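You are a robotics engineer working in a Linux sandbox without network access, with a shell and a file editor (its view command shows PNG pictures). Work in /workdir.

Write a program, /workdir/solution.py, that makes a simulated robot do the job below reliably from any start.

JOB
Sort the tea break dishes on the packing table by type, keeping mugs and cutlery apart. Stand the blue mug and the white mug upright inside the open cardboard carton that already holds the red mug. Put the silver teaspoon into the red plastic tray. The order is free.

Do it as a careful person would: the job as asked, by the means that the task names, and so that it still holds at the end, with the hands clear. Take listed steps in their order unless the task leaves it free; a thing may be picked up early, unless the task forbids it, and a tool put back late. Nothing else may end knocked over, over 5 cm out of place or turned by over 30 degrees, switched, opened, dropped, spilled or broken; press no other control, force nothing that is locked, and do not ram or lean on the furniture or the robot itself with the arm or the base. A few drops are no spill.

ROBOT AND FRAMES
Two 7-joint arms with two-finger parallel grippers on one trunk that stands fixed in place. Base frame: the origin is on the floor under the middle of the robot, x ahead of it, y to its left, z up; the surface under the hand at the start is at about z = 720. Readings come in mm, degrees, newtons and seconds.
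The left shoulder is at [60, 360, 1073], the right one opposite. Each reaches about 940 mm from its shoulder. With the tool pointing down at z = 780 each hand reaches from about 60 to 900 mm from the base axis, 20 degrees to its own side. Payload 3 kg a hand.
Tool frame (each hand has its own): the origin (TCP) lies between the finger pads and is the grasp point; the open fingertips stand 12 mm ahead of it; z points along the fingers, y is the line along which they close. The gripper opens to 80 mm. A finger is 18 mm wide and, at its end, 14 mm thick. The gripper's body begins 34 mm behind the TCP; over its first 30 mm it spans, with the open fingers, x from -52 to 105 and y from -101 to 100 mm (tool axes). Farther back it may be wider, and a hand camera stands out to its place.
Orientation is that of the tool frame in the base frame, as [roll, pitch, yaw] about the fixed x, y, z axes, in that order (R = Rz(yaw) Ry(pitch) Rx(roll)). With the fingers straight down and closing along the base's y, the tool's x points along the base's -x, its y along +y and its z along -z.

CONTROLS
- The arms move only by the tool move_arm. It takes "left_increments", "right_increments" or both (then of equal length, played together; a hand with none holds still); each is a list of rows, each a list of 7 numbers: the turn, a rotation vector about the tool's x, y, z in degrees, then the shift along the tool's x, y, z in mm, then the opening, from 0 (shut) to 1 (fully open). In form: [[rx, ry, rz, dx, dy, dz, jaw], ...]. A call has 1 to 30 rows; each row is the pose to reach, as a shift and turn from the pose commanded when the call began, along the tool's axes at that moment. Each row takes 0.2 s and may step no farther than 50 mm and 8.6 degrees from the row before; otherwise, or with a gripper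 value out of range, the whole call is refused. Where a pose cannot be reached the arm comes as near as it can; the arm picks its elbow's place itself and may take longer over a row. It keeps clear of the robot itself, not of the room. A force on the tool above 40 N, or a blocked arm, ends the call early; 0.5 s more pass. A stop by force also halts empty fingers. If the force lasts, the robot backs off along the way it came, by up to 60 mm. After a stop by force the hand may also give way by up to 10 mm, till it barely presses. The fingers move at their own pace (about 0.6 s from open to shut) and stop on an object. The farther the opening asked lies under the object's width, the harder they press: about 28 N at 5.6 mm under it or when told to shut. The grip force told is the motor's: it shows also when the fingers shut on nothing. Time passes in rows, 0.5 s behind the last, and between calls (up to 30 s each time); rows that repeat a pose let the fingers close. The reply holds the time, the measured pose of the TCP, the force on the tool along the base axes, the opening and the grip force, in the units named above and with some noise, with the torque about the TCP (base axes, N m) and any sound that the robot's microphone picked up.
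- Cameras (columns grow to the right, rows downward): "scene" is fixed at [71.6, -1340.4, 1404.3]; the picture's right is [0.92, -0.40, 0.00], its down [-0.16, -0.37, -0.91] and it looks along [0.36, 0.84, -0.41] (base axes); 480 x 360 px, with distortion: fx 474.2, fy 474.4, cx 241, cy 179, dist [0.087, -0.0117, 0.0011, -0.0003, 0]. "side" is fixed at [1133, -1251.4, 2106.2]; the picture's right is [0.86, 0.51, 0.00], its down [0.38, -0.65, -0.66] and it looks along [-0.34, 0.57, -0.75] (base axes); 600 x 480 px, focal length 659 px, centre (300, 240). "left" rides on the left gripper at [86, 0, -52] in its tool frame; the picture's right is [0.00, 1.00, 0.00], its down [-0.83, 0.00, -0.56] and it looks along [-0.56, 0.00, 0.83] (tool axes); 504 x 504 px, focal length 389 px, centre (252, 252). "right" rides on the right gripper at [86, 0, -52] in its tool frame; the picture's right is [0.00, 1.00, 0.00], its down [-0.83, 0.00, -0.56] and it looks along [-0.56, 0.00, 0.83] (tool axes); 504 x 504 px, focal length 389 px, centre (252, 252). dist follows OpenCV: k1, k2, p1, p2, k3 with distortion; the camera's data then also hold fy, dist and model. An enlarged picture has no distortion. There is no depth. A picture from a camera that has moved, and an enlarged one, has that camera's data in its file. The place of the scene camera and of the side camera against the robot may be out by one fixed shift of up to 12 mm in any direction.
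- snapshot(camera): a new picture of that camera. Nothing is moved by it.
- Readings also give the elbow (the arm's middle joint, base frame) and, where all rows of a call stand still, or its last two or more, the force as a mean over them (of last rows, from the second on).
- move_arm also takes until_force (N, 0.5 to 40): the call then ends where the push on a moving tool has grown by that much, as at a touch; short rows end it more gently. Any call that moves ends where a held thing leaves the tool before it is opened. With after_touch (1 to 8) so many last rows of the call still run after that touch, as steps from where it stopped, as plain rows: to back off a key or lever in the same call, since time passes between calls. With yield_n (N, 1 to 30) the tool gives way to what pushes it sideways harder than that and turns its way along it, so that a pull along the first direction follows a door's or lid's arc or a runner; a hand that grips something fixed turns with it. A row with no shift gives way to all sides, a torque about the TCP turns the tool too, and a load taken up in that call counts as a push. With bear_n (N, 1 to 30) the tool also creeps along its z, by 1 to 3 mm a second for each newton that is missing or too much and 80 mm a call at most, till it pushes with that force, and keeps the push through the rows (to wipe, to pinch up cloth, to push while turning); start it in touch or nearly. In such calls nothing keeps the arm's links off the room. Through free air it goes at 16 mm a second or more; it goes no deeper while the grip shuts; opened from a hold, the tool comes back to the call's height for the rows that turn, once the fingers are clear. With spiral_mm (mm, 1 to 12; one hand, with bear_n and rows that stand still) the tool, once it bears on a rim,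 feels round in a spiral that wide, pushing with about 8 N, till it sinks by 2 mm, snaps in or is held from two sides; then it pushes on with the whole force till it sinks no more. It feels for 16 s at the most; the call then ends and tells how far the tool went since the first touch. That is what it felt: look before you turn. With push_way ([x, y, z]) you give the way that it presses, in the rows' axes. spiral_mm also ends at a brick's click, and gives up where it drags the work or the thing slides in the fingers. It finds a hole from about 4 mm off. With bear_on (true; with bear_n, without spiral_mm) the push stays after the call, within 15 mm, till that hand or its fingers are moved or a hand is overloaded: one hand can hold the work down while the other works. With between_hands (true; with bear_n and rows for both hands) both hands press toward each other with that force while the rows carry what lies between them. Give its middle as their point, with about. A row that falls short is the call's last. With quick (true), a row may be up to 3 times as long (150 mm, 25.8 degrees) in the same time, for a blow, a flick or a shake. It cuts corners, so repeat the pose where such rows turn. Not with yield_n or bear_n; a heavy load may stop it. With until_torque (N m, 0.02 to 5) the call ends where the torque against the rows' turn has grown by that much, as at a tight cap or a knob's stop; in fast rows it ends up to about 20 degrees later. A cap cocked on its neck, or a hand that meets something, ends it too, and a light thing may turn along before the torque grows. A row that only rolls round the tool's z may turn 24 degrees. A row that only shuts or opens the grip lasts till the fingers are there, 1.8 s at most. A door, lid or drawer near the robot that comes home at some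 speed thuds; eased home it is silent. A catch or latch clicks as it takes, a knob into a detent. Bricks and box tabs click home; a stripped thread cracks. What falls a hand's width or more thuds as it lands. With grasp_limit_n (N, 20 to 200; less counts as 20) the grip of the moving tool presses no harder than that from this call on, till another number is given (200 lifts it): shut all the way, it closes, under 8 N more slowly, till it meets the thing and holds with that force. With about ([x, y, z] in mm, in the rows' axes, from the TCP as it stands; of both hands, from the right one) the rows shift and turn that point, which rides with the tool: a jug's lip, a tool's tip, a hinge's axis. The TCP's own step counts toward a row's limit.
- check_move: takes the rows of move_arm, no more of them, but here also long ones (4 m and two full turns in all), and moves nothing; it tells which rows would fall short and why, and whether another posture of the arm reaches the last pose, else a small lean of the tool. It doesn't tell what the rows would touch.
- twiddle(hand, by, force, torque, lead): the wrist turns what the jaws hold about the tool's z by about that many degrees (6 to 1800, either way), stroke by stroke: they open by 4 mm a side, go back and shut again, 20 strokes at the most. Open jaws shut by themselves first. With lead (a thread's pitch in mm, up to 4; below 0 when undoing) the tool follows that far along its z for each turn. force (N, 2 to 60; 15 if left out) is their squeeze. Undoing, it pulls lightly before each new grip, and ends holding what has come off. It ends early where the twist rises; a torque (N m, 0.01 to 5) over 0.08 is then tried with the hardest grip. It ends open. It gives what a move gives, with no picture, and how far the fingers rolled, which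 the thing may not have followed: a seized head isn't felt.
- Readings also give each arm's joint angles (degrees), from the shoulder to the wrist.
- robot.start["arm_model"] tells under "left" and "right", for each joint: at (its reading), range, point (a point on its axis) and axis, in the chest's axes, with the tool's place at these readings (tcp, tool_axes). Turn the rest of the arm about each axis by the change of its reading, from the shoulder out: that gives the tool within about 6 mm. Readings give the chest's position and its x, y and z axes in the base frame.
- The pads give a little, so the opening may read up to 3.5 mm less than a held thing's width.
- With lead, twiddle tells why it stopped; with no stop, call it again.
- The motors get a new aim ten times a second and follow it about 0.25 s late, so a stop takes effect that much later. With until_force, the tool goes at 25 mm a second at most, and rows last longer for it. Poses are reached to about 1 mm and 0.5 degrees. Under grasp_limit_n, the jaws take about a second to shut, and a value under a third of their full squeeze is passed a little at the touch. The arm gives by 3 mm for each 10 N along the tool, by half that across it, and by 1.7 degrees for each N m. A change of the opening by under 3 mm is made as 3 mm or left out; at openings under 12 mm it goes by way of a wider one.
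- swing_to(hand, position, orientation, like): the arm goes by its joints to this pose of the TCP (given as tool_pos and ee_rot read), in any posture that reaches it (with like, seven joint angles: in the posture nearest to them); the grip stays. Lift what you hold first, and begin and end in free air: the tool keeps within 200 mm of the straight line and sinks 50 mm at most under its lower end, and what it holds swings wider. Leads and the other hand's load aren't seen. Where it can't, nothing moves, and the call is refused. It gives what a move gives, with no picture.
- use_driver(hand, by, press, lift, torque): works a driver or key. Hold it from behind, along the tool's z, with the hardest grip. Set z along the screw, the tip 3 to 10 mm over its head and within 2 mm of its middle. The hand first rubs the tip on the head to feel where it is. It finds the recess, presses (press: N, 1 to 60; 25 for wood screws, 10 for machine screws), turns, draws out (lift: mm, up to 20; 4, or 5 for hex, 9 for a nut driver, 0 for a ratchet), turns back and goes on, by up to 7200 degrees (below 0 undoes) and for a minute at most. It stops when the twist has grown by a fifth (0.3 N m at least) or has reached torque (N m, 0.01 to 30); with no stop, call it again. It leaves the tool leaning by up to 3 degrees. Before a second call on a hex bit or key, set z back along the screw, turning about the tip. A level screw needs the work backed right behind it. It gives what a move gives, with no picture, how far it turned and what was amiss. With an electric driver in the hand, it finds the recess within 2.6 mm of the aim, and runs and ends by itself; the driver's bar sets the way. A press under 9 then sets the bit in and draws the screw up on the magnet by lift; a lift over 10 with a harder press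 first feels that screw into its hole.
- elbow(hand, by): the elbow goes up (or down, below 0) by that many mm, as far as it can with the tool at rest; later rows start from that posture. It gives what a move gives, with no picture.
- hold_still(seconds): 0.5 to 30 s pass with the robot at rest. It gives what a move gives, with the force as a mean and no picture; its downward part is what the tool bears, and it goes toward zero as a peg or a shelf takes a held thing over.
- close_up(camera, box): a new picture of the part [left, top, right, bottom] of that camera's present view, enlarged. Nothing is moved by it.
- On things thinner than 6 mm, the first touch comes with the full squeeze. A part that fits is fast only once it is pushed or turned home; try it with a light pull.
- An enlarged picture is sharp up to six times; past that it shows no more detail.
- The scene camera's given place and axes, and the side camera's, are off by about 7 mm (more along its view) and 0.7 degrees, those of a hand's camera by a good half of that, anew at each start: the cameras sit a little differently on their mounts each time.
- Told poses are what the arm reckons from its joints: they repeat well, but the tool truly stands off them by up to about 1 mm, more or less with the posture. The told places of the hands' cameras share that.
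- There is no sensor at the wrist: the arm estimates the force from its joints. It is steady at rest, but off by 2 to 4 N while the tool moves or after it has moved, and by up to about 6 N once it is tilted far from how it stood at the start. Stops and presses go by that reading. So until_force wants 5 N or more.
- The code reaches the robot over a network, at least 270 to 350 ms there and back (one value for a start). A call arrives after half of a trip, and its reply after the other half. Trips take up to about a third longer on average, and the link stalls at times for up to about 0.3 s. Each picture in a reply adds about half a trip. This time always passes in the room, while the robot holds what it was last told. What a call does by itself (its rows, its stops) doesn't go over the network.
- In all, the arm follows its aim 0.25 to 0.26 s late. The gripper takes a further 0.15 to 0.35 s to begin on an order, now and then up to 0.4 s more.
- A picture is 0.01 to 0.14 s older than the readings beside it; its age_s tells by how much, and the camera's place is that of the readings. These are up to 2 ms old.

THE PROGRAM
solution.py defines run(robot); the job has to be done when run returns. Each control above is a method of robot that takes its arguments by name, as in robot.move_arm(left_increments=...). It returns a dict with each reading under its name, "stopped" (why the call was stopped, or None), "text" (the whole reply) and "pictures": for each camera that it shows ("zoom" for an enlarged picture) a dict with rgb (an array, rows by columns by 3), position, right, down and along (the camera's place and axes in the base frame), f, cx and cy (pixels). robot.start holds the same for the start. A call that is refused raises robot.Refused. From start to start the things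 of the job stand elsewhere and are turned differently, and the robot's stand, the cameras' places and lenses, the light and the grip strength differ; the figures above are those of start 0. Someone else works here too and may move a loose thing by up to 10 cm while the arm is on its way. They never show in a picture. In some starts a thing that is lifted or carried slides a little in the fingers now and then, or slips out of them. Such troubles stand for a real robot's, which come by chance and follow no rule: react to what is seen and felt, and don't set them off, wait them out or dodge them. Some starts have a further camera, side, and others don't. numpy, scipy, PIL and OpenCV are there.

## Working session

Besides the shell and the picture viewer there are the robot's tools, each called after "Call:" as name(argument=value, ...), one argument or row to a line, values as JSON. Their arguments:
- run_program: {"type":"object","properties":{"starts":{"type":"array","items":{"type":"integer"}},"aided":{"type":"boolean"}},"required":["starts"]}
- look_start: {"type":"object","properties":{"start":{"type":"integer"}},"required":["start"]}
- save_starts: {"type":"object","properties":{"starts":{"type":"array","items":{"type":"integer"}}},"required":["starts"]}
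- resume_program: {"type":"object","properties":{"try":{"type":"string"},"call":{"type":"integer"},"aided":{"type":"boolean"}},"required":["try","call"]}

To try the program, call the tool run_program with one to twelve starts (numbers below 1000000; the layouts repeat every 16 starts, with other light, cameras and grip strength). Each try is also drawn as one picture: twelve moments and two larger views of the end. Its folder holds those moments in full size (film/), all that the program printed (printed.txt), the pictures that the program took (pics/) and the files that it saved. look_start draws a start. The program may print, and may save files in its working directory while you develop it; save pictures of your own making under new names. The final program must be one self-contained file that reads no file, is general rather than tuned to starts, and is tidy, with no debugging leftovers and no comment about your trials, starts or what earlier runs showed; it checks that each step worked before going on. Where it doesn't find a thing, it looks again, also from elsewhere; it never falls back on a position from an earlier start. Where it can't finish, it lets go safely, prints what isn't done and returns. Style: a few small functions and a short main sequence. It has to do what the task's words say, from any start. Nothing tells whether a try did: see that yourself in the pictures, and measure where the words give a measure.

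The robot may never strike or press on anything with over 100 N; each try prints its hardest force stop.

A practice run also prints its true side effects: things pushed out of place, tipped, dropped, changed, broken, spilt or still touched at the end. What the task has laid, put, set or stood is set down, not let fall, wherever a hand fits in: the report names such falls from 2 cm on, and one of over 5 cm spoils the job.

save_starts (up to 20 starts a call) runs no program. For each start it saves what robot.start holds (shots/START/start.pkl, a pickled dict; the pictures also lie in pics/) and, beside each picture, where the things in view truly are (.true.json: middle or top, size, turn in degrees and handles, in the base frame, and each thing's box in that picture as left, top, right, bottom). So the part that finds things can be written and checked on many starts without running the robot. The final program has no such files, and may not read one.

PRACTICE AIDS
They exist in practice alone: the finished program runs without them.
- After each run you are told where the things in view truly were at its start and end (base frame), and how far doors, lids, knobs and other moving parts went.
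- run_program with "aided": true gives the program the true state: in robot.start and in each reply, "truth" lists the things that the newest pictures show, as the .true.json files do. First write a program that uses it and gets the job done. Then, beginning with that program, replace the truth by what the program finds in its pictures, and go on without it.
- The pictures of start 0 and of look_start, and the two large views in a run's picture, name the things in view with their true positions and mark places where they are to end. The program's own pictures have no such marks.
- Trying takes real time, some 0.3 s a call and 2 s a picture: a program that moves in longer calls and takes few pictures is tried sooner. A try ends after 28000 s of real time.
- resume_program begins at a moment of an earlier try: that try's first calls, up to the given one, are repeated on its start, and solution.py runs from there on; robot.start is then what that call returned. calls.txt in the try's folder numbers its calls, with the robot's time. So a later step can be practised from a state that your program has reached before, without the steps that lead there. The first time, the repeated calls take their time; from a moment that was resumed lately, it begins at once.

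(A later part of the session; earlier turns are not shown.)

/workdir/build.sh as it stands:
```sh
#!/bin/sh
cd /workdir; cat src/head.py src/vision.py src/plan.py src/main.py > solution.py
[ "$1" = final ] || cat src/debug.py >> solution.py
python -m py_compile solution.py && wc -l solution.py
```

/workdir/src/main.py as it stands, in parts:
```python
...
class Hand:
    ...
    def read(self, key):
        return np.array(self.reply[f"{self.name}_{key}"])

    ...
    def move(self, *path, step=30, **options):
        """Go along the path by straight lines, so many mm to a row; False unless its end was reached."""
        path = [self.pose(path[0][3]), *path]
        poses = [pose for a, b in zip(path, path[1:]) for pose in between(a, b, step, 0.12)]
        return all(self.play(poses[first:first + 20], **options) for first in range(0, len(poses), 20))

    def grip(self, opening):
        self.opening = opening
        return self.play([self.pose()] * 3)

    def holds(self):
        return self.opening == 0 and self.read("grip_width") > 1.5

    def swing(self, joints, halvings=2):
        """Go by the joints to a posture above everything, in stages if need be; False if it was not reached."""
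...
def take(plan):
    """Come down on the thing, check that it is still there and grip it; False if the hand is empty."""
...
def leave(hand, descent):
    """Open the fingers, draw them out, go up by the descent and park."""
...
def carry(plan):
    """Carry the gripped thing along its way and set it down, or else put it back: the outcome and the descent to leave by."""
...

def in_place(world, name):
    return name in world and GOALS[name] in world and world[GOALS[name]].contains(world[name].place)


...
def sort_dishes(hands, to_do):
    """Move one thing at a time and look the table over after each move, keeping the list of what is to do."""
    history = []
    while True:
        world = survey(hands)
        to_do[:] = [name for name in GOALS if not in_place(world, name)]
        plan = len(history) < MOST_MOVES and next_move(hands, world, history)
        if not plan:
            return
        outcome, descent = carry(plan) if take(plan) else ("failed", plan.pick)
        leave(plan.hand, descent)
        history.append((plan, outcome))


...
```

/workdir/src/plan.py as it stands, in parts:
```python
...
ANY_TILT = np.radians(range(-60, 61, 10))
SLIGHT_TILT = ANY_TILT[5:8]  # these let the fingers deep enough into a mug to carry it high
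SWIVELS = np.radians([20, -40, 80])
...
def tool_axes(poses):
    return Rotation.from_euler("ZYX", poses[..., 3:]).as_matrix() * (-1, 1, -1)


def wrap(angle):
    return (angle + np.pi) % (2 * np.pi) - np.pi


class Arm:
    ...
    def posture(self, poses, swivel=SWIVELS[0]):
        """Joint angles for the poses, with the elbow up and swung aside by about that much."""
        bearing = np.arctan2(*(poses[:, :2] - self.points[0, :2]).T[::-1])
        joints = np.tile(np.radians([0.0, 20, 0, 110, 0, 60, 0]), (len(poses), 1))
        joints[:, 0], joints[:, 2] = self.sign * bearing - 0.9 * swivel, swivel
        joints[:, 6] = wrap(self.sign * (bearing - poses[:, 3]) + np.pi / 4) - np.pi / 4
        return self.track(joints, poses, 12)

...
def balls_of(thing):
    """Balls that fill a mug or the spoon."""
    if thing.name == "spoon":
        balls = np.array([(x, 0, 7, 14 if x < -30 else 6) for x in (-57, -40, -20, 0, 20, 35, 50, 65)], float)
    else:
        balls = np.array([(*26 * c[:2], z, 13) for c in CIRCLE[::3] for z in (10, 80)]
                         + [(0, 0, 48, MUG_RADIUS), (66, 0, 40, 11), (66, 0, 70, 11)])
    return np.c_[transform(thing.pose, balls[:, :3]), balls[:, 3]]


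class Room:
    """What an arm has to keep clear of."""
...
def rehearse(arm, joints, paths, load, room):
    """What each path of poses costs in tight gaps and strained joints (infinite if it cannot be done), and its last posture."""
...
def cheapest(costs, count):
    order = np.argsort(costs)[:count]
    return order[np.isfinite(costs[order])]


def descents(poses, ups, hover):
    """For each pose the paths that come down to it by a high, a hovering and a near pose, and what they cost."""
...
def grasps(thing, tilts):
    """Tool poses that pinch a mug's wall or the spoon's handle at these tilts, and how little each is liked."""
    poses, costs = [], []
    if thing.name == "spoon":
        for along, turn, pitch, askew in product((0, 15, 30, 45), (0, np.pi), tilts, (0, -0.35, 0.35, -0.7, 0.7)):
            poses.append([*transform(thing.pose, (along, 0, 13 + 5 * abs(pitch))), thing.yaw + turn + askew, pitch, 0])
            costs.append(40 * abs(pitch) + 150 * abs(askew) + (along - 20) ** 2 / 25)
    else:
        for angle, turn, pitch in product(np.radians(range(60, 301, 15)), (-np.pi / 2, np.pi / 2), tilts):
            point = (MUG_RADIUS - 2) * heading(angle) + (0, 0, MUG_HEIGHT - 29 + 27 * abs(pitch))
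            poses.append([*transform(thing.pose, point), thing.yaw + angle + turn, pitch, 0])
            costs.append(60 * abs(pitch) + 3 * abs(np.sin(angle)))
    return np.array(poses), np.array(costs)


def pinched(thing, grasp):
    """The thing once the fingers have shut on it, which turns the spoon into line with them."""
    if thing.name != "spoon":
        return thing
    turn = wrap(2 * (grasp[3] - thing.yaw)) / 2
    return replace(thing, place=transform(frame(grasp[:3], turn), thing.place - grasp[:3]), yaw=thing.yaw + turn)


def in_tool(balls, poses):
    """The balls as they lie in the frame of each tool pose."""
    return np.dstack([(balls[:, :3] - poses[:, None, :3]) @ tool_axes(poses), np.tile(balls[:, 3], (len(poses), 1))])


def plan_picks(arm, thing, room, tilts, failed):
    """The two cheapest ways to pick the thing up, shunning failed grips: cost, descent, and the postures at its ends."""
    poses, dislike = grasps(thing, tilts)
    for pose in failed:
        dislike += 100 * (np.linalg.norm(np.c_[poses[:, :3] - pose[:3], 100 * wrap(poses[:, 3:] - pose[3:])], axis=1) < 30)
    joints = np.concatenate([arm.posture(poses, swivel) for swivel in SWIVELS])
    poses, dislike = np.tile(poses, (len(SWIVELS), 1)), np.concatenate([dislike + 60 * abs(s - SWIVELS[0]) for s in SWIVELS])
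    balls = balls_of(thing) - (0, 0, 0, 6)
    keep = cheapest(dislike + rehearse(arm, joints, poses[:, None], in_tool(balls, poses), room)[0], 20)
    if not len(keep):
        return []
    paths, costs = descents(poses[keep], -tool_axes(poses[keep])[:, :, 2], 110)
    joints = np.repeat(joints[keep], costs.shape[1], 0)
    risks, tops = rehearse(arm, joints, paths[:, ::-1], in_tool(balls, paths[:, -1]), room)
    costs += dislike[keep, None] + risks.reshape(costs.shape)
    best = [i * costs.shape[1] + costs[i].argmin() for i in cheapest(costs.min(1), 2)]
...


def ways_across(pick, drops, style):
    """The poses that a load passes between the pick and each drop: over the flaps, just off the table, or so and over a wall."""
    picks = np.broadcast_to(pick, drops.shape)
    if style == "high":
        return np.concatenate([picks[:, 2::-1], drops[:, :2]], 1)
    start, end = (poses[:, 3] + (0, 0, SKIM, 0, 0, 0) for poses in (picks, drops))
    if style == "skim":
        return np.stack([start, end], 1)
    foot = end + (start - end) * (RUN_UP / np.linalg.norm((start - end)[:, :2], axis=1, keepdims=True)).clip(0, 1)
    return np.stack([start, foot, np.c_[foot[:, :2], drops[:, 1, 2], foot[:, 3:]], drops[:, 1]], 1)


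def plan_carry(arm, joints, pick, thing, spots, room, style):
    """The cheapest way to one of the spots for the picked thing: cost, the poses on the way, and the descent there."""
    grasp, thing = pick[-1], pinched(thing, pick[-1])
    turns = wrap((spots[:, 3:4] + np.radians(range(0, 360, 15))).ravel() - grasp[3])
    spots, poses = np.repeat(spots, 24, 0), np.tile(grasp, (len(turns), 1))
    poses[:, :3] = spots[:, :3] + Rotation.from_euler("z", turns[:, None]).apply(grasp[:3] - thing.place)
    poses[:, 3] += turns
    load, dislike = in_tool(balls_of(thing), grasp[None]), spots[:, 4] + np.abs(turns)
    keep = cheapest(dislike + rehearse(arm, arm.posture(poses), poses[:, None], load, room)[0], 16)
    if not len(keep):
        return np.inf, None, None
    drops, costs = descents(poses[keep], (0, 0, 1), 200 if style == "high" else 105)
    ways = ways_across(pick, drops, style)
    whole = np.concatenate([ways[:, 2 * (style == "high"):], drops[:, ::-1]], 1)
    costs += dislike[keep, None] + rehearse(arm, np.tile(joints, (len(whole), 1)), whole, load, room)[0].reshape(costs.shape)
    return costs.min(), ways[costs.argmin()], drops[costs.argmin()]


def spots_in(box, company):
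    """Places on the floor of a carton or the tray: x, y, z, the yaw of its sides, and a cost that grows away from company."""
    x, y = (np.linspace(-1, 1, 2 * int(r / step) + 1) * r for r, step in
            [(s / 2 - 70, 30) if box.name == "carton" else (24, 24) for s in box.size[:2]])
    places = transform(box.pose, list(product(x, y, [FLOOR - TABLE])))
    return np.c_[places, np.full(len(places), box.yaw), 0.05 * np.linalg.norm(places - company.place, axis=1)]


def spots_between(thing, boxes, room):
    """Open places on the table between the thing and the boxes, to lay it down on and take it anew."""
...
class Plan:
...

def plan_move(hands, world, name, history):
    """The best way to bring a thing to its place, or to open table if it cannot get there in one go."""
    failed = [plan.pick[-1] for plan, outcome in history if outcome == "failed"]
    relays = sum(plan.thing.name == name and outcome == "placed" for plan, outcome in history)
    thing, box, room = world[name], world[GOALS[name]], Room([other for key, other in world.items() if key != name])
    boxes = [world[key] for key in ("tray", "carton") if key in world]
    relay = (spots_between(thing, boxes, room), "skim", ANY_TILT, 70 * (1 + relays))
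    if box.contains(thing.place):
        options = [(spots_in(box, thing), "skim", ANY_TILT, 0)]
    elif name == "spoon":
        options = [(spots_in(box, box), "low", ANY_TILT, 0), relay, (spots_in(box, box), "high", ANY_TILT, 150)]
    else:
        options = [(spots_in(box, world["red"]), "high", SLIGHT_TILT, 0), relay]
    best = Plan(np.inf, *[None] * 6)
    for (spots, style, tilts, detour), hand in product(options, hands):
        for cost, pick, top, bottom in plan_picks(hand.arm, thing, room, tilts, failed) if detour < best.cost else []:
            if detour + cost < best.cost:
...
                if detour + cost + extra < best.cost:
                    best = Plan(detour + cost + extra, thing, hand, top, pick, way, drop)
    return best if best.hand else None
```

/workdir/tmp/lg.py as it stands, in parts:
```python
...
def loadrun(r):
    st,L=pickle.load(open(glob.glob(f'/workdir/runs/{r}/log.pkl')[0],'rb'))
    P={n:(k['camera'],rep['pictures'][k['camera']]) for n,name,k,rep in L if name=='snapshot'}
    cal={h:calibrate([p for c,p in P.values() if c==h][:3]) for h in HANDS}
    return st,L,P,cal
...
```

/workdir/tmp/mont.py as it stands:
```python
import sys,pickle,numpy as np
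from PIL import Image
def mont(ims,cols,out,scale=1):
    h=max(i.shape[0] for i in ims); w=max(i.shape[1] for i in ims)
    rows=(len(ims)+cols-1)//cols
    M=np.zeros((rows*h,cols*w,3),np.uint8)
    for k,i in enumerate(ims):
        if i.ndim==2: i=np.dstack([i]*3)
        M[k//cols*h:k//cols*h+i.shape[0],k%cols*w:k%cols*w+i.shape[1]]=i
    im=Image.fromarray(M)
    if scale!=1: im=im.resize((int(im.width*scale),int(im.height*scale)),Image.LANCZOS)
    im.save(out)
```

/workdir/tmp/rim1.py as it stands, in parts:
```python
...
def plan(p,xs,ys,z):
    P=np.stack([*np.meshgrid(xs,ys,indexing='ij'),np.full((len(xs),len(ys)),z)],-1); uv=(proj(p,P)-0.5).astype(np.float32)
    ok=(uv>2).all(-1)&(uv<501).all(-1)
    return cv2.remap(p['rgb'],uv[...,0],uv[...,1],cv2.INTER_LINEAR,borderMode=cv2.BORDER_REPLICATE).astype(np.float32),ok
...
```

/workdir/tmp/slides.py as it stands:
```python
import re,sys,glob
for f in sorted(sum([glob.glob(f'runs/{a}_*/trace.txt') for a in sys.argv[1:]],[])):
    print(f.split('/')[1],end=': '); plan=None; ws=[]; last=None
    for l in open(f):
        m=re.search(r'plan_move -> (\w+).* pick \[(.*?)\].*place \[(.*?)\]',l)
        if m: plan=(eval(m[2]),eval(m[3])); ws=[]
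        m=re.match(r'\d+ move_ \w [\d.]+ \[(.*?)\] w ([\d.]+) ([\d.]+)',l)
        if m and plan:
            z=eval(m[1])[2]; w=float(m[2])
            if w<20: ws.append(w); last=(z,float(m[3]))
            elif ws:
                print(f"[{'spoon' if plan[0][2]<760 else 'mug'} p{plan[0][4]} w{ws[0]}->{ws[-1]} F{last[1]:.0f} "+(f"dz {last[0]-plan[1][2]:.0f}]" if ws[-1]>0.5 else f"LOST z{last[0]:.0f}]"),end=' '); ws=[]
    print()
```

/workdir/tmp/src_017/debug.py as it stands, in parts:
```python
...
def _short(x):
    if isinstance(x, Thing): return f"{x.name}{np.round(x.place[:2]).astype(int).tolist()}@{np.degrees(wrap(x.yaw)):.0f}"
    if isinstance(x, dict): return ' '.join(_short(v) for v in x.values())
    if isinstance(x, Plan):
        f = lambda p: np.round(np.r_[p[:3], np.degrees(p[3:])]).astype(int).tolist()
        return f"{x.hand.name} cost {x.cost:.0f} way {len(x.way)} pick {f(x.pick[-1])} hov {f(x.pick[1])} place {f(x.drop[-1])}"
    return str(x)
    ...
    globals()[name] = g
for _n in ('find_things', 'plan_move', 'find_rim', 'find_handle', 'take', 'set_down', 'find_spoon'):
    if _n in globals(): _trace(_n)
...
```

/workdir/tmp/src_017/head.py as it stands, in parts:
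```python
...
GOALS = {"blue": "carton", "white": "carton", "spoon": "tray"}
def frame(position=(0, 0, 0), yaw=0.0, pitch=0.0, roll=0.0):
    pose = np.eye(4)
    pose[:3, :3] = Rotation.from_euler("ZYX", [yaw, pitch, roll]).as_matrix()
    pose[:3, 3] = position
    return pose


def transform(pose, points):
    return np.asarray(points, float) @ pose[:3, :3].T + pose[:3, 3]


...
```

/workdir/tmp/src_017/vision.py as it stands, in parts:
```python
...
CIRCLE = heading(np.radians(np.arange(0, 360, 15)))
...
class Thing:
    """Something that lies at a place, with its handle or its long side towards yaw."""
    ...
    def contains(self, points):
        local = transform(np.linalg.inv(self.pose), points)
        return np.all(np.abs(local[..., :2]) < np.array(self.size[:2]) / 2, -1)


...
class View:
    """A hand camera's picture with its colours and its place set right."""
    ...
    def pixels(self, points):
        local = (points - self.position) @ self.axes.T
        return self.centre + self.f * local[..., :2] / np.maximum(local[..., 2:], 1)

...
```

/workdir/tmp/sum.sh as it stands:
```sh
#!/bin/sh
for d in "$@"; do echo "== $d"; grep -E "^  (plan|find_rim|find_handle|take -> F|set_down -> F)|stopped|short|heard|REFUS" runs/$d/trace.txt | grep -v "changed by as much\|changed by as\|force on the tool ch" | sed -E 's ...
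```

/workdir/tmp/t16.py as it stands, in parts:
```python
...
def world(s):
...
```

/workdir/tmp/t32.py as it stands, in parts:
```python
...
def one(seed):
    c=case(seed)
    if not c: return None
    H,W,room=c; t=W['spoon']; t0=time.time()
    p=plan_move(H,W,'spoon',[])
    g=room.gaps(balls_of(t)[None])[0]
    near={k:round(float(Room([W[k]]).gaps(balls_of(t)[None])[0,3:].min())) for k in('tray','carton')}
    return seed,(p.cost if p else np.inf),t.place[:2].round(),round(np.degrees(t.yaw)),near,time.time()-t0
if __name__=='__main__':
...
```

```bash
cd /workdir && tmp/sum.sh 020_start43 | tail -n +8; grep find_things runs/020_start43/trace.txt | sed -E 's/.*(tray)/\1/' | tail -9; python tmp/slides.py 020 | grep LOST | cut -c1-420
```

```text
  find_rim -> white[675, -64]@6
  take -> False
  plan_move -> right cost 119 way 2 pick [639, -59, 805, 96, -40, 0] place [571, -253, 805, 90, -40, 0]
  find_rim -> white[674, -81]@6
  take -> False
  plan_move -> right cost 125 way 2 pick [648, -77, 805, 306, 40, 0] place [578, -272, 805, 300, 40, 0]
  find_rim -> white[673, -54]@6
  plan_move -> left cost 110 way 5 pick [582, -227, 786, 225, 0, 0] place [630, 360, 790, 397, 0, 0]
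  find_rim -> white[609, -254]@0
  plan_move -> right cost 59 way 4 pick [342, -82, 733, 450, 0, 0] place [641, -592, 737, 464, 0, 0]
  find_handle -> spoon[341, -52]@-90
233 move_ r 599.0 [399.3, -180.4, 753.9] w 0.0 33.3 stopped in row 5 (right hand): the held thing left the tool; the commanded 
  plan_move -> right cost 61 way 4 pick [375, -148, 733, 456, 0, 0] place [641, -592, 737, 464, 0, 0]
  find_handle -> spoon[371, -118]@-84
  plan_move -> right cost 43 way 4 pick [535, -400, 735, 444, 20, 0] place [629, -603, 739, 389, 20, 0]
  find_handle -> spoon[532, -384]@-96
289 move_ r 733.2 [534.3, -399.4, 844.7] w 0.0 33.2 stopped in row 4 (right hand): the held thing left the tool; the commanded 
  plan_move -> right cost 349 way 5 pick [540, -451, 735, 470, 20, 0] place [642, -596, 739, 449, 20, 0]
  find_handle -> spoon[537, -451]@-90
tray[642, -596]@59 (5s)
tray[640, -597]@59 spoon[342, -55]@-96 (11s)
tray[642, -596]@59 spoon[345, -49]@-96 (4s)
tray[642, -596]@59 spoon[342, -52]@-90 (5s)
tray[642, -596]@59 spoon[342, -52]@-90 (5s)
tray[642, -596]@59 spoon[372, -118]@-84 (5s)
tray[642, -596]@59 spoon[537, -385]@-96 (5s)
tray[642, -596]@59 spoon[540, -451]@-90 (5s)
tray[682, -622]@55 spoon[666, -595]@-102 (5s)
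020_start42: [mug p0 w5.3->5.2 F28 dz 2] [mug p-10 w5.3->5.2 F28 dz 1] [spoon p30 w6.4->6.4 F28 dz -1] [spoon p10 w0.0->0.0 F22 LOST z734] [spoon p30 w5.5->5.5 F28 dz -0] 
020_start43: [mug p0 w5.6->5.6 F43 dz 1] [mug p40 w6.4->6.3 F44 dz 1] [mug p0 w5.7->4.3 F43 dz 10] [spoon p0 w6.6->0.0 F33 LOST z754] [spoon p0 w6.4->1.1 F43 dz 104] [spoon p20 w6.4->0.0 F33 LOST z845] [spoon p20 w2.2->2.1 F43 dz 23] 
020_start47: [mug p0 w5.4->4.4 F23 dz 9] [mug p-10 w5.1->4.8 F23 dz 12] [mug p0 w6.1->5.8 F23 dz 1] [spoon p20 w6.5->0.0 F18 LOST z755] [spoon p0 w6.1->5.8 F23 dz 1] 
020_start51: [mug p0 w6.0->5.8 F21 dz 6] [mug p30 w6.2->6.2 F21 dz 2] [mug p0 w5.8->4.2 F21 dz 8] [spoon p0 w6.2->0.0 F0 LOST z754] [spoon p0 w6.0->2.0 F21 dz 5] 
```

```bash
cd /workdir && grep -v snap runs/020_start43/trace.txt | awk '$1>=250 && $1<=324 || /plan_move|set_down|take|find_h/' | grep -v "move_ . [0-9.]* \[[^]]*, 1[34][0-9][0-9]\.[0-9]\]\|swing" | tail -n 58 | cut -c1-175; grep -n snap runs/020_start43/trace.txt | tail -22 | awk -F: '{print $2}' | tr '\n' ' '
```

```text
  plan_move -> right cost 119 way 2 pick [639, -59, 805, 96, -40, 0] hov [646, -129, 889, 96, -40, 0] place [571, -253, 805, 90, -40, 0] (4s)
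  take -> False (16s)
  plan_move -> right cost 125 way 2 pick [648, -77, 805, 306, 40, 0] hov [690, -134, 889, 306, 40, 0] place [578, -272, 805, 300, 40, 0] (3s)
  take -> True (26s)
  set_down -> True (4s)
  plan_move -> left cost 110 way 5 pick [582, -227, 786, 225, 0, 0] hov [562, -192, 896, 225, 0, 0] place [630, 360, 790, 397, 0, 0] (3s)
  take -> True (42s)
  set_down -> True (25s)
  plan_move -> right cost 59 way 4 pick [342, -82, 733, 450, 0, 0] hov [342, -82, 843, 450, 0, 0] place [641, -592, 737, 464, 0, 0] (2s)
  find_handle -> spoon[341, -52]@-90 (0s)
  take -> True (26s)
  plan_move -> right cost 61 way 4 pick [375, -148, 733, 456, 0, 0] hov [375, -148, 843, 456, 0, 0] place [641, -592, 737, 464, 0, 0] (2s)
253 move_ r 650.0 [372.7, -147.1, 792.5] w 40.0 0.0 F [0.0, 0.5, 0.0] 
  find_handle -> spoon[371, -118]@-84 (0s)
255 move_ r 651.5 [375.1, -147.8, 793.6] w 40.0 0.0 F [0.2, 0.7, 0.4] 
256 move_ r 656.3 [374.7, -147.6, 744.7] w 40.0 0.0 F [0.6, 1.2, 1.0] 
257 move_ r 658.2 [373.8, -148.3, 733.3] w 40.0 0.0 F [-1.3, 1.1, 1.1] 
258 move_ r 660.0 [373.8, -148.3, 733.4] w 6.4 42.3 F [-1.2, 1.0, 1.2] 
  take -> True (43s)
259 move_ r 661.0 [374.9, -148.1, 752.6] w 6.7 42.0 F [0.4, 0.5, -1.0] 
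260 move_ r 664.0 [508.3, -368.5, 755.4] w 6.3 42.9 F [0.6, 1.2, -1.1] 
261 move_ r 665.7 [507.0, -368.6, 841.5] w 1.1 43.3 F [1.4, -1.0, -1.5] 
262 move_ r 667.5 [507.3, -368.3, 841.7] w 40.0 0.0 F [0.7, -1.1, -0.5] 
263 move_ r 672.3 [375.2, -148.4, 1140.4] w 40.0 0.0 F [0.4, 0.8, -1.9] 
  plan_move -> right cost 43 way 4 pick [535, -400, 735, 444, 20, 0] hov [539, -363, 838, 444, 20, 0] place [629, -603, 739, 389, 20, 0] (2s)
279 move_ r 712.6 [400.5, -760.0, 1299.9] w 40.0 0.0 F [1.6, 1.5, -1.5] 
281 move_ r 719.5 [538.3, -378.8, 790.6] w 40.0 0.0 F [-0.3, -0.5, 0.9] 
  find_handle -> spoon[532, -384]@-96 (0s)
283 move_ r 721.1 [533.2, -378.9, 792.1] w 40.0 0.1 F [-0.6, 0.3, 0.9] 
284 move_ r 725.9 [530.7, -395.9, 745.9] w 40.0 0.2 F [-0.6, -0.3, 1.3] 
285 move_ r 727.7 [530.5, -398.7, 735.1] w 40.0 0.1 F [0.0, 0.3, 3.1] 
286 move_ r 729.5 [530.4, -398.7, 735.1] w 6.4 43.0 F [0.1, 0.1, 0.8] 
  take -> True (40s)
287 move_ r 730.6 [534.8, -400.5, 753.9] w 6.4 42.8 F [-0.9, -1.6, 0.7] 
288 move_ r 731.6 [536.4, -400.3, 754.7] w 6.4 42.7 F [-0.9, -2.4, -0.8] 
289 move_ r 733.2 [534.3, -399.4, 844.7] w 0.0 33.2 F [-0.1, -1.3, -2.0] stopped in row 4 (right hand): the held thing left the tool; the commanded 
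290 move_ r 735.0 [534.2, -399.5, 844.7] w 40.0 0.0 F [-0.4, -0.7, -1.5] 
291 move_ r 738.0 [539.0, -362.9, 1140.1] w 40.0 0.1 F [0.3, -1.9, -0.3] 
  plan_move -> right cost 349 way 5 pick [540, -451, 735, 470, 20, 0] hov [527, -416, 838, 470, 20, 0] place [642, -596, 739, 449, 20, 0] (6s)
307 move_ r 780.4 [400.5, -759.5, 1299.6] w 40.0 0.0 F [2.1, 2.3, -0.2] 
309 move_ r 787.4 [531.1, -431.4, 791.4] w 40.0 0.1 F [-0.8, -0.3, 1.6] 
  find_handle -> spoon[537, -451]@-90 (0s)
311 move_ r 788.9 [530.3, -431.9, 791.5] w 40.0 0.1 F [-0.9, -1.6, 0.1] 
312 move_ r 793.8 [535.5, -447.1, 745.3] w 40.0 0.0 F [-1.1, -0.9, 1.5] 
313 move_ r 795.6 [536.5, -450.9, 735.0] w 40.0 0.1 F [-0.9, -1.7, 0.1] 
314 move_ r 797.5 [536.6, -450.9, 734.9] w 2.2 42.8 F [-1.5, -1.1, 0.6] 
  take -> True (45s)
315 move_ r 798.9 [532.9, -431.8, 791.9] w 2.1 42.7 F [-0.2, -1.5, -1.4] 
316 move_ r 800.1 [526.9, -415.9, 837.3] w 2.1 43.0 F [-0.5, -1.4, -0.7] 
317 move_ r 803.6 [526.4, -413.6, 1140.3] w 2.1 42.9 F [0.1, -0.7, -0.7] 
318 move_ r 806.2 [641.9, -595.9, 1139.9] w 2.1 43.4 F [-1.6, -0.6, -0.6] 
319 move_ r 808.8 [642.2, -596.6, 938.0] w 2.2 42.9 F [-1.2, -2.0, 0.8] 
320 move_ r 813.8 [641.9, -595.5, 839.0] w 2.1 42.6 F [-0.4, -1.2, 0.9] 
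321 move_ r 816.2 [641.9, -596.7, 799.1] w 2.1 43.4 F [-1.6, -0.3, 1.8] 
322 move_ r 820.6 [641.1, -595.4, 762.3] w 2.1 42.9 F [-0.7, -1.1, 1.5] stopped in row 18 (right hand): the force on the tool changed by as much as
  set_down -> True (17s)
323 move_ r 822.5 [641.7, -595.9, 762.7] w 40.0 0.1 F [-0.4, -1.5, 0.1] 
324 move_ r 826.3 [641.1, -596.6, 1139.2] w 40.0 0.0 F [-1.2, 0.2, -0.6] 
249 snap right 254 snap right 266 snap left 268 snap left 270 snap left 273 snap right 275 snap right 277 snap right 282 snap right 294 snap left 296 snap left 298 snap left 301 snap right 303 snap right 305 snap right 310 snap right 327 snap left 329 snap left 331 snap left 334 snap right 336 snap right 338 snap right 
```

```bash
cd /workdir/tmp && python lg.py 4 0.7 020_start43:282,303,305,310,336,338; ls ../runs/020_start43/film
```

```text
00_0s.png
01_28s.png
02_70s.png
03_108s.png
04_139s.png
05_198s.png
06_251s.png
07_362s.png
08_452s.png
09_570s.png
10_794s.png
11_858s.png
```

View /workdir/tmp/a.png

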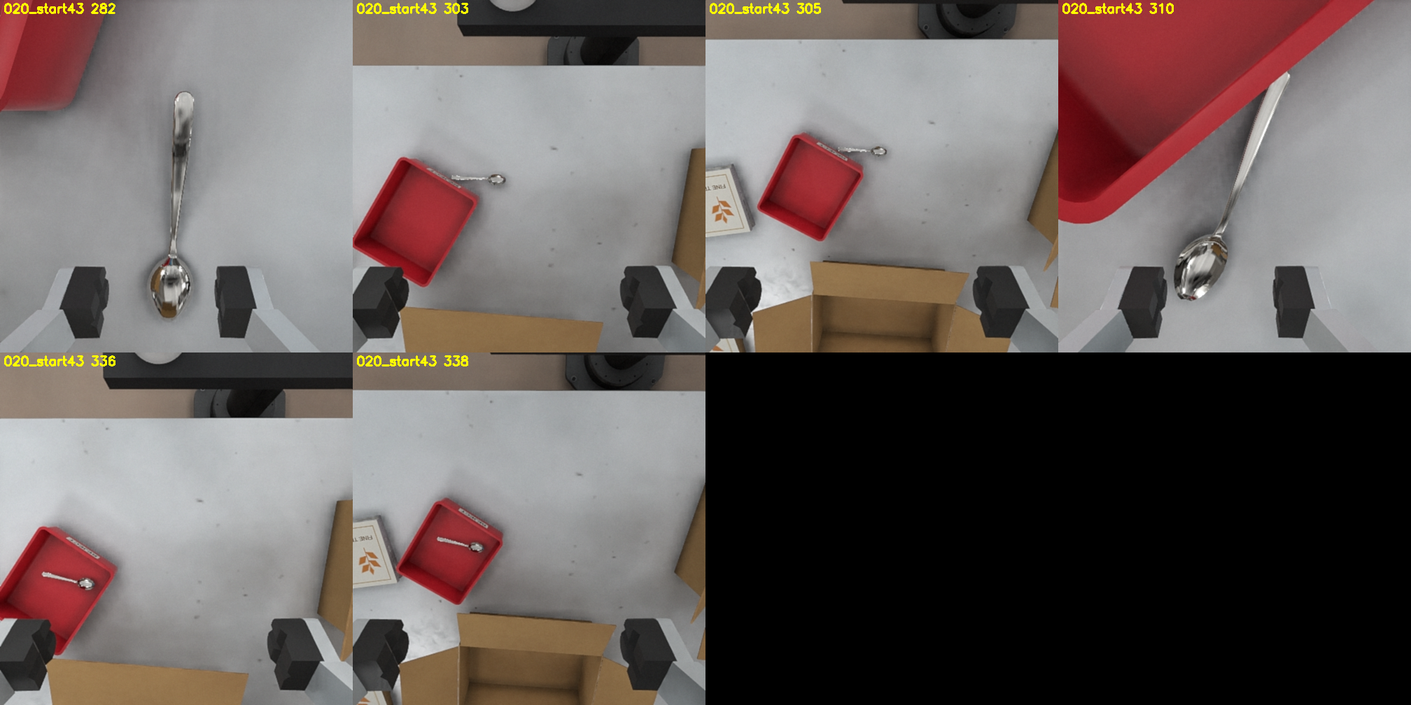

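```bash
cd /workdir && grep -h "move_" runs/0{13,17,19,20}_*/trace.txt | awk '{for(i=1;i<=NF;i++) if($i=="w" && $(i+1)<4) print $(i+1)}' | sort -n | uniq -c | tr '\n' ';'; python - <<'EOF'
p=open('src/plan.py').read()
p=p.replace('''    """Balls that fill a mug or the spoon."""
    if thing.name == "spoon":
''','''    """Balls that fill a mug or the spoon, or that mark the spot where the spoon's bowl is pressed."""
    if thing.name == "bowl":
        balls = np.array([(0, 0, 7, 6.0)])
    elif thing.name == "spoon":
''')
p=p.replace('''    """Tool poses that pinch a mug's wall or the spoon's handle at these tilts, and how little each is liked."""
    poses, costs = [], []
    if thing.name == "spoon":
''','''    """Tool poses that pinch a mug's wall or the spoon's handle, or press its bowl, and how little each is liked."""
    poses, costs = [], []
    if thing.name == "bowl":
        for aside, yaw, pitch in product((0, -9, 9), np.radians(range(0, 360, 30)), tilts):
            poses.append([*transform(thing.pose, (0, aside, 14 + 5 * abs(pitch))), yaw, pitch, 0])
            costs.append(40 * abs(pitch) + 4 * abs(aside))
    elif thing.name == "spoon":
''')
a=p.index('def in_tool'); b=p.index('def ways_across')
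p=p[:a]+'''def load_of(thing, grasp):
    """The gripped thing's balls in the tool's frame."""
    balls = balls_of(pinched(thing, grasp))
    return np.c_[(balls[:, :3] - grasp[:3]) @ tool_axes(grasp), balls[:, 3]]


def plan_picks(arm, thing, room, tilts, failed):
    """The two cheapest ways to pick the thing up, shunning failed grips: cost, descent, and the postures at its ends."""
    poses, dislike = grasps(thing, tilts)
    for pose in failed:
        dislike += 100 * (np.linalg.norm(np.c_[poses[:, :3] - pose[:3], 100 * wrap(poses[:, 3:] - pose[3:])], axis=1) < 30)
    loads = np.array([load_of(thing, pose) for pose in poses] * len(SWIVELS)) - (0, 0, 0, 3)
    joints = np.concatenate([arm.posture(poses, swivel) for swivel in SWIVELS])
    poses, dislike = np.tile(poses, (len(SWIVELS), 1)), np.add.outer(60 * np.abs(SWIVELS - SWIVELS[0]), dislike).ravel()
    keep = cheapest(dislike + rehearse(arm, joints, poses[:, None], loads, room)[0], 20)
    if not len(keep):
        return []
    paths, costs = descents(poses[keep], -tool_axes(poses[keep])[:, :, 2], 110)
    joints, loads = (np.repeat(values[keep], costs.shape[1], 0) for values in (joints, loads))
    risks, tops = rehearse(arm, joints, paths[:, ::-1], loads, room)
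    costs += dislike[keep, None] + risks.reshape(costs.shape)
    best = [i * costs.shape[1] + costs[i].argmin() for i in cheapest(costs.min(1), 2)]
    return [(costs.flat[i], paths[i], tops[i], joints[i]) for i in best]


'''.replace("(0, 0, 0, 3)","(0, 0, 0, 6)")+p[b:]
p=p.replace('''    grasp, thing = pick[-1], pinched(thing, pick[-1])
''','''    grasp, load = pick[-1], load_of(thing, pick[-1])[None]
''').replace(".apply(grasp[:3] - thing.place)",".apply(grasp[:3] - pinched(thing, grasp).place)").replace('''    load, dislike = in_tool(balls_of(thing), grasp[None]), spots[:, 4] + np.abs(turns)
''','''    dislike = spots[:, 4] + np.abs(turns)
''')
a=p.index('def plan_move')
p=p[:a]+'''def options_for(world, name, room, relays):
    """The ways to try: what is handled, the spots for it, the style of the carry, the tool's tilts and a penalty."""
    thing, box = world[name], world[GOALS[name]]
    if box.contains(thing.place):
        return [(thing, spots_in(box, thing), "skim", ANY_TILT, 0)]
    open_spots = spots_between(thing, [world[key] for key in ("tray", "carton") if key in world], room)
    relay = (thing, open_spots, "skim", ANY_TILT, 70 * (1 + relays))
    if name != "spoon":
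        return [(thing, spots_in(box, world["red"]), "high", SLIGHT_TILT, 0), relay]
    bowl = Thing("bowl", transform(thing.pose, (-47, 0, 0)), thing.yaw)
    return [(thing, spots_in(box, box), "low", ANY_TILT, 0), relay,
            (bowl, open_spots, "skim", ANY_TILT, 200), (thing, spots_in(box, box), "high", ANY_TILT, 350)]


def plan_move(hands, world, name, history):
    """The best way to bring a thing to its place, or to open table if it cannot get there in one go."""
    failed = [plan.pick[-1] for plan, outcome in history if outcome == "failed"]
    relays = sum(plan.thing.name == name and outcome == "placed" for plan, outcome in history)
    room, best = Room([thing for key, thing in world.items() if key != name]), Plan(np.inf, *[None] * 6)
    for (thing, spots, style, tilts, penalty), hand in product(options_for(world, name, room, relays), hands):
        for cost, pick, top, bottom in plan_picks(hand.arm, thing, room, tilts, failed) if penalty < best.cost else []:
            if penalty + cost < best.cost:
                extra, way, drop = plan_carry(hand.arm, top if style == "high" else bottom, pick, thing, spots, room, style)
                if penalty + cost + extra < best.cost:
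                    best = Plan(penalty + cost + extra, thing, hand, top, pick, way, drop)
    return best if best.hand else None
'''
open('src/plan.py','w').write(p)
m=open('src/main.py').read()
m=m.replace('self.read("grip_width") > 1.5','self.read("grip_width") > 0.5')
m=m.replace('''def in_place(''','''def drag(plan):
    """Press the shut fingers lightly on the spoon's bowl and slide it to open table: the outcome and the descent to leave by."""
    hand, (high, hover, near, touch) = plan.hand, plan.pick
    hand.grip(0)
    if hand.swing(plan.joints) and hand.move(high, hover, near):
        hand.move(touch, step=2.5, until_force=6)
    if touch[2] + 1.5 < hand.pose()[2] < touch[2] + 20:
        path = np.array([hand.pose(touch[3]), plan.drop[-1]])
        path[:, 2] = hand.pose()[2] - 2
        if hand.move(*path, step=10):
            return "dragged", plan.drop
    return "failed", plan.pick


def perform(plan):
    """Make the planned move and get clear; tells how it went."""
    if plan.thing.name == "bowl":
        outcome, descent = drag(plan)
    else:
        outcome, descent = carry(plan) if take(plan) else ("failed", plan.pick)
    leave(plan.hand, descent)
    return outcome


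def in_place(''')
m=m.replace('''        outcome, descent = carry(plan) if take(plan) else ("failed", plan.pick)
        leave(plan.hand, descent)
        history.append((plan, outcome))
''','''        history.append((plan, perform(plan)))
''')
open('src/main.py','w').write(m)
d=open('src/debug.py').read().replace("'set_down', 'find_spoon')","'set_down', 'find_spoon', 'perform')").replace('return f"{x.hand.name} cost','return f"{x.hand.name} {x.thing.name} cost')
open('src/debug.py','w').write(d)
s=open('tmp/t32.py').read().replace("return seed,(p.cost if p else np.inf)","if p and p.thing.name=='bowl': print('drag',seed,round(p.cost),p.hand.name,np.r_[p.pick[-1,:3],np.degrees(p.pick[-1,3:5])].round(),np.r_[p.drop[-1,:3],np.degrees(p.drop[-1,3])].round())\n    return seed,(p.cost if p else np.inf)")
open('tmp/t32.py','w').write(s)
EOF
./build.sh; cd tmp; python t32.py - 0 1 23 32 39 103 106 108 128 160 199 231 234 252
```

```text
     57 ;     15 0.0;      1 1.1;      8 2.0;      7 2.1;      2 2.2;928 solution.py
drag 1 470 right [359. 182. 736.   0. -20.] [395. -92. 736. 165.]
drag 23 283 right [ 597. -353.  736.   90.   20.] [ 585. -252.  736.  150.]
drag 106 300 left [449. -84. 737. 240.  40.] [ 420. -308.  737.  165.]
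drag 231 436 right [588. -67. 737. 270.  40.] [ 527. -213.  737.  285.]
drag 0 416 left [572.  18. 737. 270.  40.] [ 543. -156.  737.  210.]
drag 32 302 right [513.   2. 736.  60. -20.] [ 461. -142.  736.  105.]
drag 108 317 left [442. -99. 737. 240.  40.] [ 394. -251.  737.  165.]
drag 160 419 right [464.  44. 737. 300.  40.] [ 473. -141.  737.  300.]
drag 199 307 right [ 541. -123.  737.  270.   40.] [ 539. -237.  737.  270.]
0 of 14 mean cost 335.0 time 5.1
```

Call:
resume_program(
  try="020_start43",
  call=292,
)

```text
start 43: the program ran to its end; ended at 908 s after 71 calls; force stops 0; side effects: none; picture: runs/021_start43/film.png
truly, at the start (base frame, mm): mug middle [504.0, -263.0, 767.0], turned -179.0 degrees; open carton top [635.0, 280.0, 724.0], turned -98.0 degrees; mug middle [691.0, -51.0, 767.0], turned 6.0 degrees; teaspoon middle [342.0, -57.0, 727.0], turned 85.0 degrees; reject tray top [632.0, -591.0, 724.0], turned -121.0 degrees; wide carton second end flap middle [598.0, 19.0, 941.0], turned to 135.3 degrees (shut 0.0, open 120.0); wide carton first long flap middle [448.0, 306.0, 957.0], turned to 120.1 degrees (shut 0.0, open 120.0); wide carton middle [635.0, 280.0, 805.0], turned -98.0 degrees; shallow carton first long flap middle [845.0, -381.0, 897.0], turned to 160.6 degrees (shut 0.0, open 120.0); reject tray middle [632.0, -591.0, 755.0], turned -121.0 degrees; wide carton second long flap middle [856.0, 249.0, 904.0], turned to 170.7 degrees (shut 0.0, open 120.0); mug middle [701.0, 374.0, 771.0], turned -90.0 degrees
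truly, at the end (base frame, mm): mug middle [662.0, 223.0, 771.0], turned -102.0 degrees; open carton top [635.0, 280.0, 724.0], turned -98.0 degrees; mug middle [593.0, 393.0, 771.0], turned 166.0 degrees; teaspoon middle [671.0, -590.0, 731.0], turned 11.0 degrees; reject tray top [632.0, -591.0, 724.0], turned -121.0 degrees
truly, parts that move: wide carton second end flap turns from 0 (shut) to 120 (open) degrees: 135.3 at the start, 135.3 to 135.3 on the way, 135.3 at the end; wide carton first long flap turns from 0 (shut) to 120 (open) degrees: 120.1 at the start, 120.1 to 120.2 on the way, 120.2 at the end; shallow carton first long flap turns from 0 (shut) to 120 (open) degrees: 160.6 at the start, 160.6 to 160.6 on the way, 160.6 at the end; wide carton second long flap turns from 0 (shut) to 120 (open) degrees: 170.7 at the start, 170.7 to 170.8 on the way, 170.8 at the end; wide carton first end flap turns from 0 (shut) to 120 (open) degrees: 135.3 at the start, 135.3 to 135.3 on the way, 135.3 at the end; shallow carton first end flap turns from 0 (shut) to 120 (open) degrees: 150.4 at the start, 150.4 to 150.4 on the way, 150.4 at the end; shallow carton second end flap turns from 0 (shut) to 120 (open) degrees: 150.4 at the start, 150.4 to 150.4 on the way, 150.4 at the end
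```

```bash
cd /workdir && grep -v "snap\|swing\|find_spoon" runs/021_start43/trace.txt | grep -v "move_ . [0-9.]* \[[^]]*, 1[34][0-9][0-9]\.[0-9]\]" | sed -E 's/find_things.*(tray)/\1/' | cut -c1-150
```

```text
  tray[641, -596]@59 spoon[540, -454]@-90 (5s)
  plan_move -> right bowl cost 236 way 2 pick [540, -407, 736, 90, 20, 0] hov [540, -369, 839, 90, 20, 0] place [511, -262, 736, 90, 20, 0] (2s)
19 move_ r 788.1 [539.3, -385.5, 792.5] w 0.0 29.6 F [-1.2, -0.4, 0.7] 
20 move_ r 793.0 [540.0, -402.7, 746.9] w 0.0 29.3 F [-0.1, -1.0, 1.5] 
21 move_ r 794.7 [540.6, -403.9, 743.6] w 0.0 29.1 F [-0.1, -0.6, 2.4] stopped in row 4 (right hand): the force on the tool changed by as much as 
22 move_ r 798.7 [510.6, -262.2, 742.6] w 0.0 28.6 F [0.5, -4.1, 3.6] 
23 move_ r 800.6 [510.5, -262.2, 741.8] w 40.0 0.1 F [0.4, -1.2, 1.0] 
24 move_ r 804.4 [510.5, -261.7, 1140.4] w 40.0 0.0 F [0.2, -1.3, -0.3] 
  perform -> dragged (58s)
  tray[642, -596]@59 spoon[501, -304]@-84 (5s)
  plan_move -> right spoon cost 51 way 4 pick [504, -334, 733, 456, 0, 0] hov [504, -334, 843, 456, 0, 0] place [646, -596, 737, 374, 0, 0] (2s)
40 move_ r 840.5 [400.1, -760.2, 1299.4] w 40.0 0.2 F [-0.6, 0.4, 1.2] 
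42 move_ r 846.8 [502.8, -333.1, 793.1] w 40.0 0.0 F [0.0, 0.0, 1.1] 
  find_handle -> spoon[499, -304]@-84 (0s)
44 move_ r 848.3 [502.1, -334.0, 792.6] w 40.0 0.1 F [0.8, 1.6, 0.9] 
45 move_ r 853.2 [502.7, -334.5, 742.6] w 40.0 0.0 F [0.8, 0.4, 1.5] 
46 move_ r 854.8 [501.8, -333.5, 733.5] w 40.0 0.0 F [1.2, 1.6, 1.4] 
47 move_ r 856.6 [501.9, -333.5, 733.6] w 6.3 42.7 F [1.1, 1.5, 1.4] 
  take -> True (42s)
48 move_ r 857.7 [504.2, -334.6, 752.9] w 6.3 42.6 F [0.6, 0.2, -1.4] 
49 move_ r 858.9 [521.6, -366.5, 753.4] w 6.3 42.6 F [-0.2, 1.3, -0.8] 
50 move_ r 860.5 [521.7, -366.8, 842.1] w 6.3 43.8 F [-0.4, 1.7, -1.3] 
51 move_ r 863.5 [647.0, -595.5, 843.4] w 6.3 43.1 F [0.7, 1.1, -0.7] 
52 move_ r 866.4 [646.1, -595.0, 796.4] w 6.3 42.9 F [0.5, 0.4, 1.2] 
53 move_ r 871.2 [646.4, -595.0, 746.4] w 6.3 43.7 F [1.0, -0.1, 0.0] 
54 move_ r 873.3 [645.9, -596.2, 737.5] w 6.3 43.4 F [0.6, 1.5, 1.2] stopped in row 6 (right hand): the force on the tool changed by as much as 
  set_down -> True (17s)
55 move_ r 875.3 [645.9, -596.2, 737.4] w 40.3 0.0 F [0.5, 1.5, 1.3] 
56 move_ r 879.2 [646.4, -594.8, 1140.2] w 40.3 0.1 F [0.5, -0.3, -1.1] 
  perform -> placed (81s)
  tray[642, -596]@59 spoon[684, -592]@-168 (4s)
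```

```bash
cd /workdir && for f in runs/0{13,17,19,20}_*/trace.txt; do grep -v "snap\|swing\|find_spoon" $f | grep -v "move_ . [0-9.]* \[[^]]*, 1[34][0-9][0-9]\.[0-9]\]" | python -c "
import sys,re
L=sys.stdin.read().split('\n')
for i,l in enumerate(L):
    if 'take -> False' in l:
        j=max(k for k in range(i) if 'plan_move' in L[k]); seen=[x for x in L[j:i] if 'find_' in x]
        nm=re.search(r'-> (\w+)',seen[0])[1] if seen else ''
        if nm=='None': continue
        g=lambda s:re.search(nm+r'\[.*?\]',s)
        nxt=[x for x in L[i:] if 'find_things' in x][0]
        print('$f'.split('/')[1],re.search(r'pick (\[.*?\])',L[j])[1],'survey',g(L[j-1])[0],'near',g(seen[0])[0],'next',g(nxt) and g(nxt)[0],'|',re.sub(r'^\d+ move_ . [\d.]+','',L[i-1])[:75])
"; done
```

```text
013_start26 [329, -326, 786, 159, 0, 0] survey blue[316, -361] near blue[288, -276] next blue[290, -278] |   find_rim -> blue[288, -276]@9 (0s)
017_start33 [460, -83, 786, 336, 0, 0] survey blue[475, -50] near blue[386, -59] next blue[383, -58] |   find_rim -> blue[386, -59]@156 (0s)
017_start34 [302, -218, 786, 291, 0, 0] survey blue[336, -204] near blue[298, -278] next blue[301, -285] |   find_rim -> blue[298, -278]@21 (0s)
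017_start35 [507, -124, 800, 480, -30, 0] survey white[540, -106] near white[544, -114] next white[539, -104] |  [519.6, -147.6, 830.5] w 40.0 0.1 F [-0.2, -1.3, 1.9] stopped in row 13 (r
017_start39 [504, -133, 734, 204, 10, 0] survey spoon[504, -133] near spoon[503, -130] next spoon[591, -103] |  [503.2, -130.2, 733.7] w 0.0 35.0 F [-1.3, 0.3, 0.8] 
019_start52 [311, -105, 786, 270, 0, 0] survey blue[348, -105] near blue[274, -39] next blue[273, -38] |   find_rim -> blue[274, -39]@0 (0s)
020_start42 [389, -314, 734, 330, 10, 0] survey spoon[402, -322] near spoon[408, -311] next spoon[333, -262] |  [394.6, -303.8, 733.5] w 0.0 22.3 F [0.3, -0.1, 1.3] 
020_start43 [641, -68, 800, 111, -30, 0] survey white[675, -55] near white[675, -64] next white[679, -55] |  [647.0, -93.4, 830.0] w 40.0 0.5 F [0.5, 2.7, -0.7] stopped in row 13 (rig
020_start43 [639, -59, 805, 96, -40, 0] survey white[676, -55] near white[674, -81] next white[678, -55] |   find_rim -> white[674, -81]@6 (0s)
020_start45 [496, -210, 805, 111, -40, 0] survey white[530, -197] near white[514, -252] next white[514, -250] |   find_rim -> white[514, -252]@6 (0s)
020_start46 [686, 1, 800, 402, -30, 0] survey white[661, 28] near white[652, 16] next white[662, 28] |  [663.5, -23.1, 830.0] w 40.0 0.1 F [0.2, 2.1, 1.1] stopped in row 13 (righ
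020_start53 [445, -71, 791, 426, -10, 0] survey blue[412, -56] near blue[375, -115] next blue[379, -112] |   find_rim -> blue[375, -115]@96 (0s)
```

```bash
cd /workdir/tmp && cat > t38.py <<'EOF'
# near looks at mugs: offset from the survey in tool axes, against the camera's elevation over the rim
from lg import *
import re
ims=[]; rows=[]
for f in sorted(sum([glob.glob(f'/workdir/runs/{a}_*/trace.txt') for a in ('013','017','019','020')],[])):
    r=f.split('/')[3]; T=open(f).read().split('\n'); P=None
    for i,l in enumerate(T):
        m=re.search(r'find_rim -> (\w+)\[(.*?)\]',l)
        if not m: continue
        j=max(k for k in range(i) if 'plan_move' in T[k]); s=re.search(m[1]+r'\[(.*?)\]@(-?\d+)',T[j-1]); pk=eval(re.search(r'pick (\[.*?\])',T[j])[1])
        if not s: continue
        d=np.subtract(eval(m[2]),eval(s[1]))
        if np.linalg.norm(d)>40: continue
        if P is None: st,L,P,cal=loadrun(r)
        h,pic=P[int(T[i-1].split()[0])]; v=View(pic,*cal[h],40); c=np.r_[eval(s[1]),815]
        el=np.degrees(np.arcsin((v.position-c)[2]/np.linalg.norm(v.position-c))); a=np.radians(pk[3])
        rows.append((round(el),pk[4],round(d@(np.cos(a),np.sin(a))),round(d@(-np.sin(a),np.cos(a))),r))
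        if np.linalg.norm(d)>8.5:
            im=pic['rgb'].copy()
            for cc,col in((c,(0,255,0)),(np.r_[eval(m[2]),815],(255,0,0))): cv2.polylines(im,[v.pixels(cc+39*CIRCLE).astype(np.int32)],True,col,1)
            cv2.putText(im,f'{r} p{pk[4]} el{el:.0f}',(5,18),0,0.6,(255,255,0),2); ims.append(im)
R=np.array([r[:4] for r in rows])
for p in np.unique(R[:,1]):
    k=R[R[:,1]==p]; print('pitch',p,'n',len(k),'elev',k[:,0].min(),k[:,0].max(),'along',np.abs(k[:,2]).mean().round(1),np.abs(k[:,2]).max(),'across',np.abs(k[:,3]).mean().round(1),np.abs(k[:,3]).max())
mont(ims[:8],4,'/workdir/tmp/a.png',0.65); print(len(ims))
EOF
python t38.py
```

```text
pitch -40 n 3 elev 6 9 along 12.7 26 across 3.7 5
pitch -30 n 5 elev 15 18 along 6.8 15 across 1.8 3
pitch -20 n 3 elev 23 25 along 7.0 11 across 2.7 3
pitch -10 n 7 elev 32 34 along 4.3 7 across 1.6 5
pitch 0 n 75 elev 39 44 along 2.3 7 across 2.0 7
pitch 10 n 6 elev 52 54 along 3.5 5 across 3.2 6
pitch 20 n 1 elev 64 64 along 1.0 1 across 2.0 2
pitch 30 n 3 elev 72 74 along 4.3 6 across 2.3 4
pitch 40 n 2 elev 71 77 along 3.0 4 across 2.0 3
pitch 60 n 1 elev 63 63 along 4.0 4 across 1.0 1
7
```

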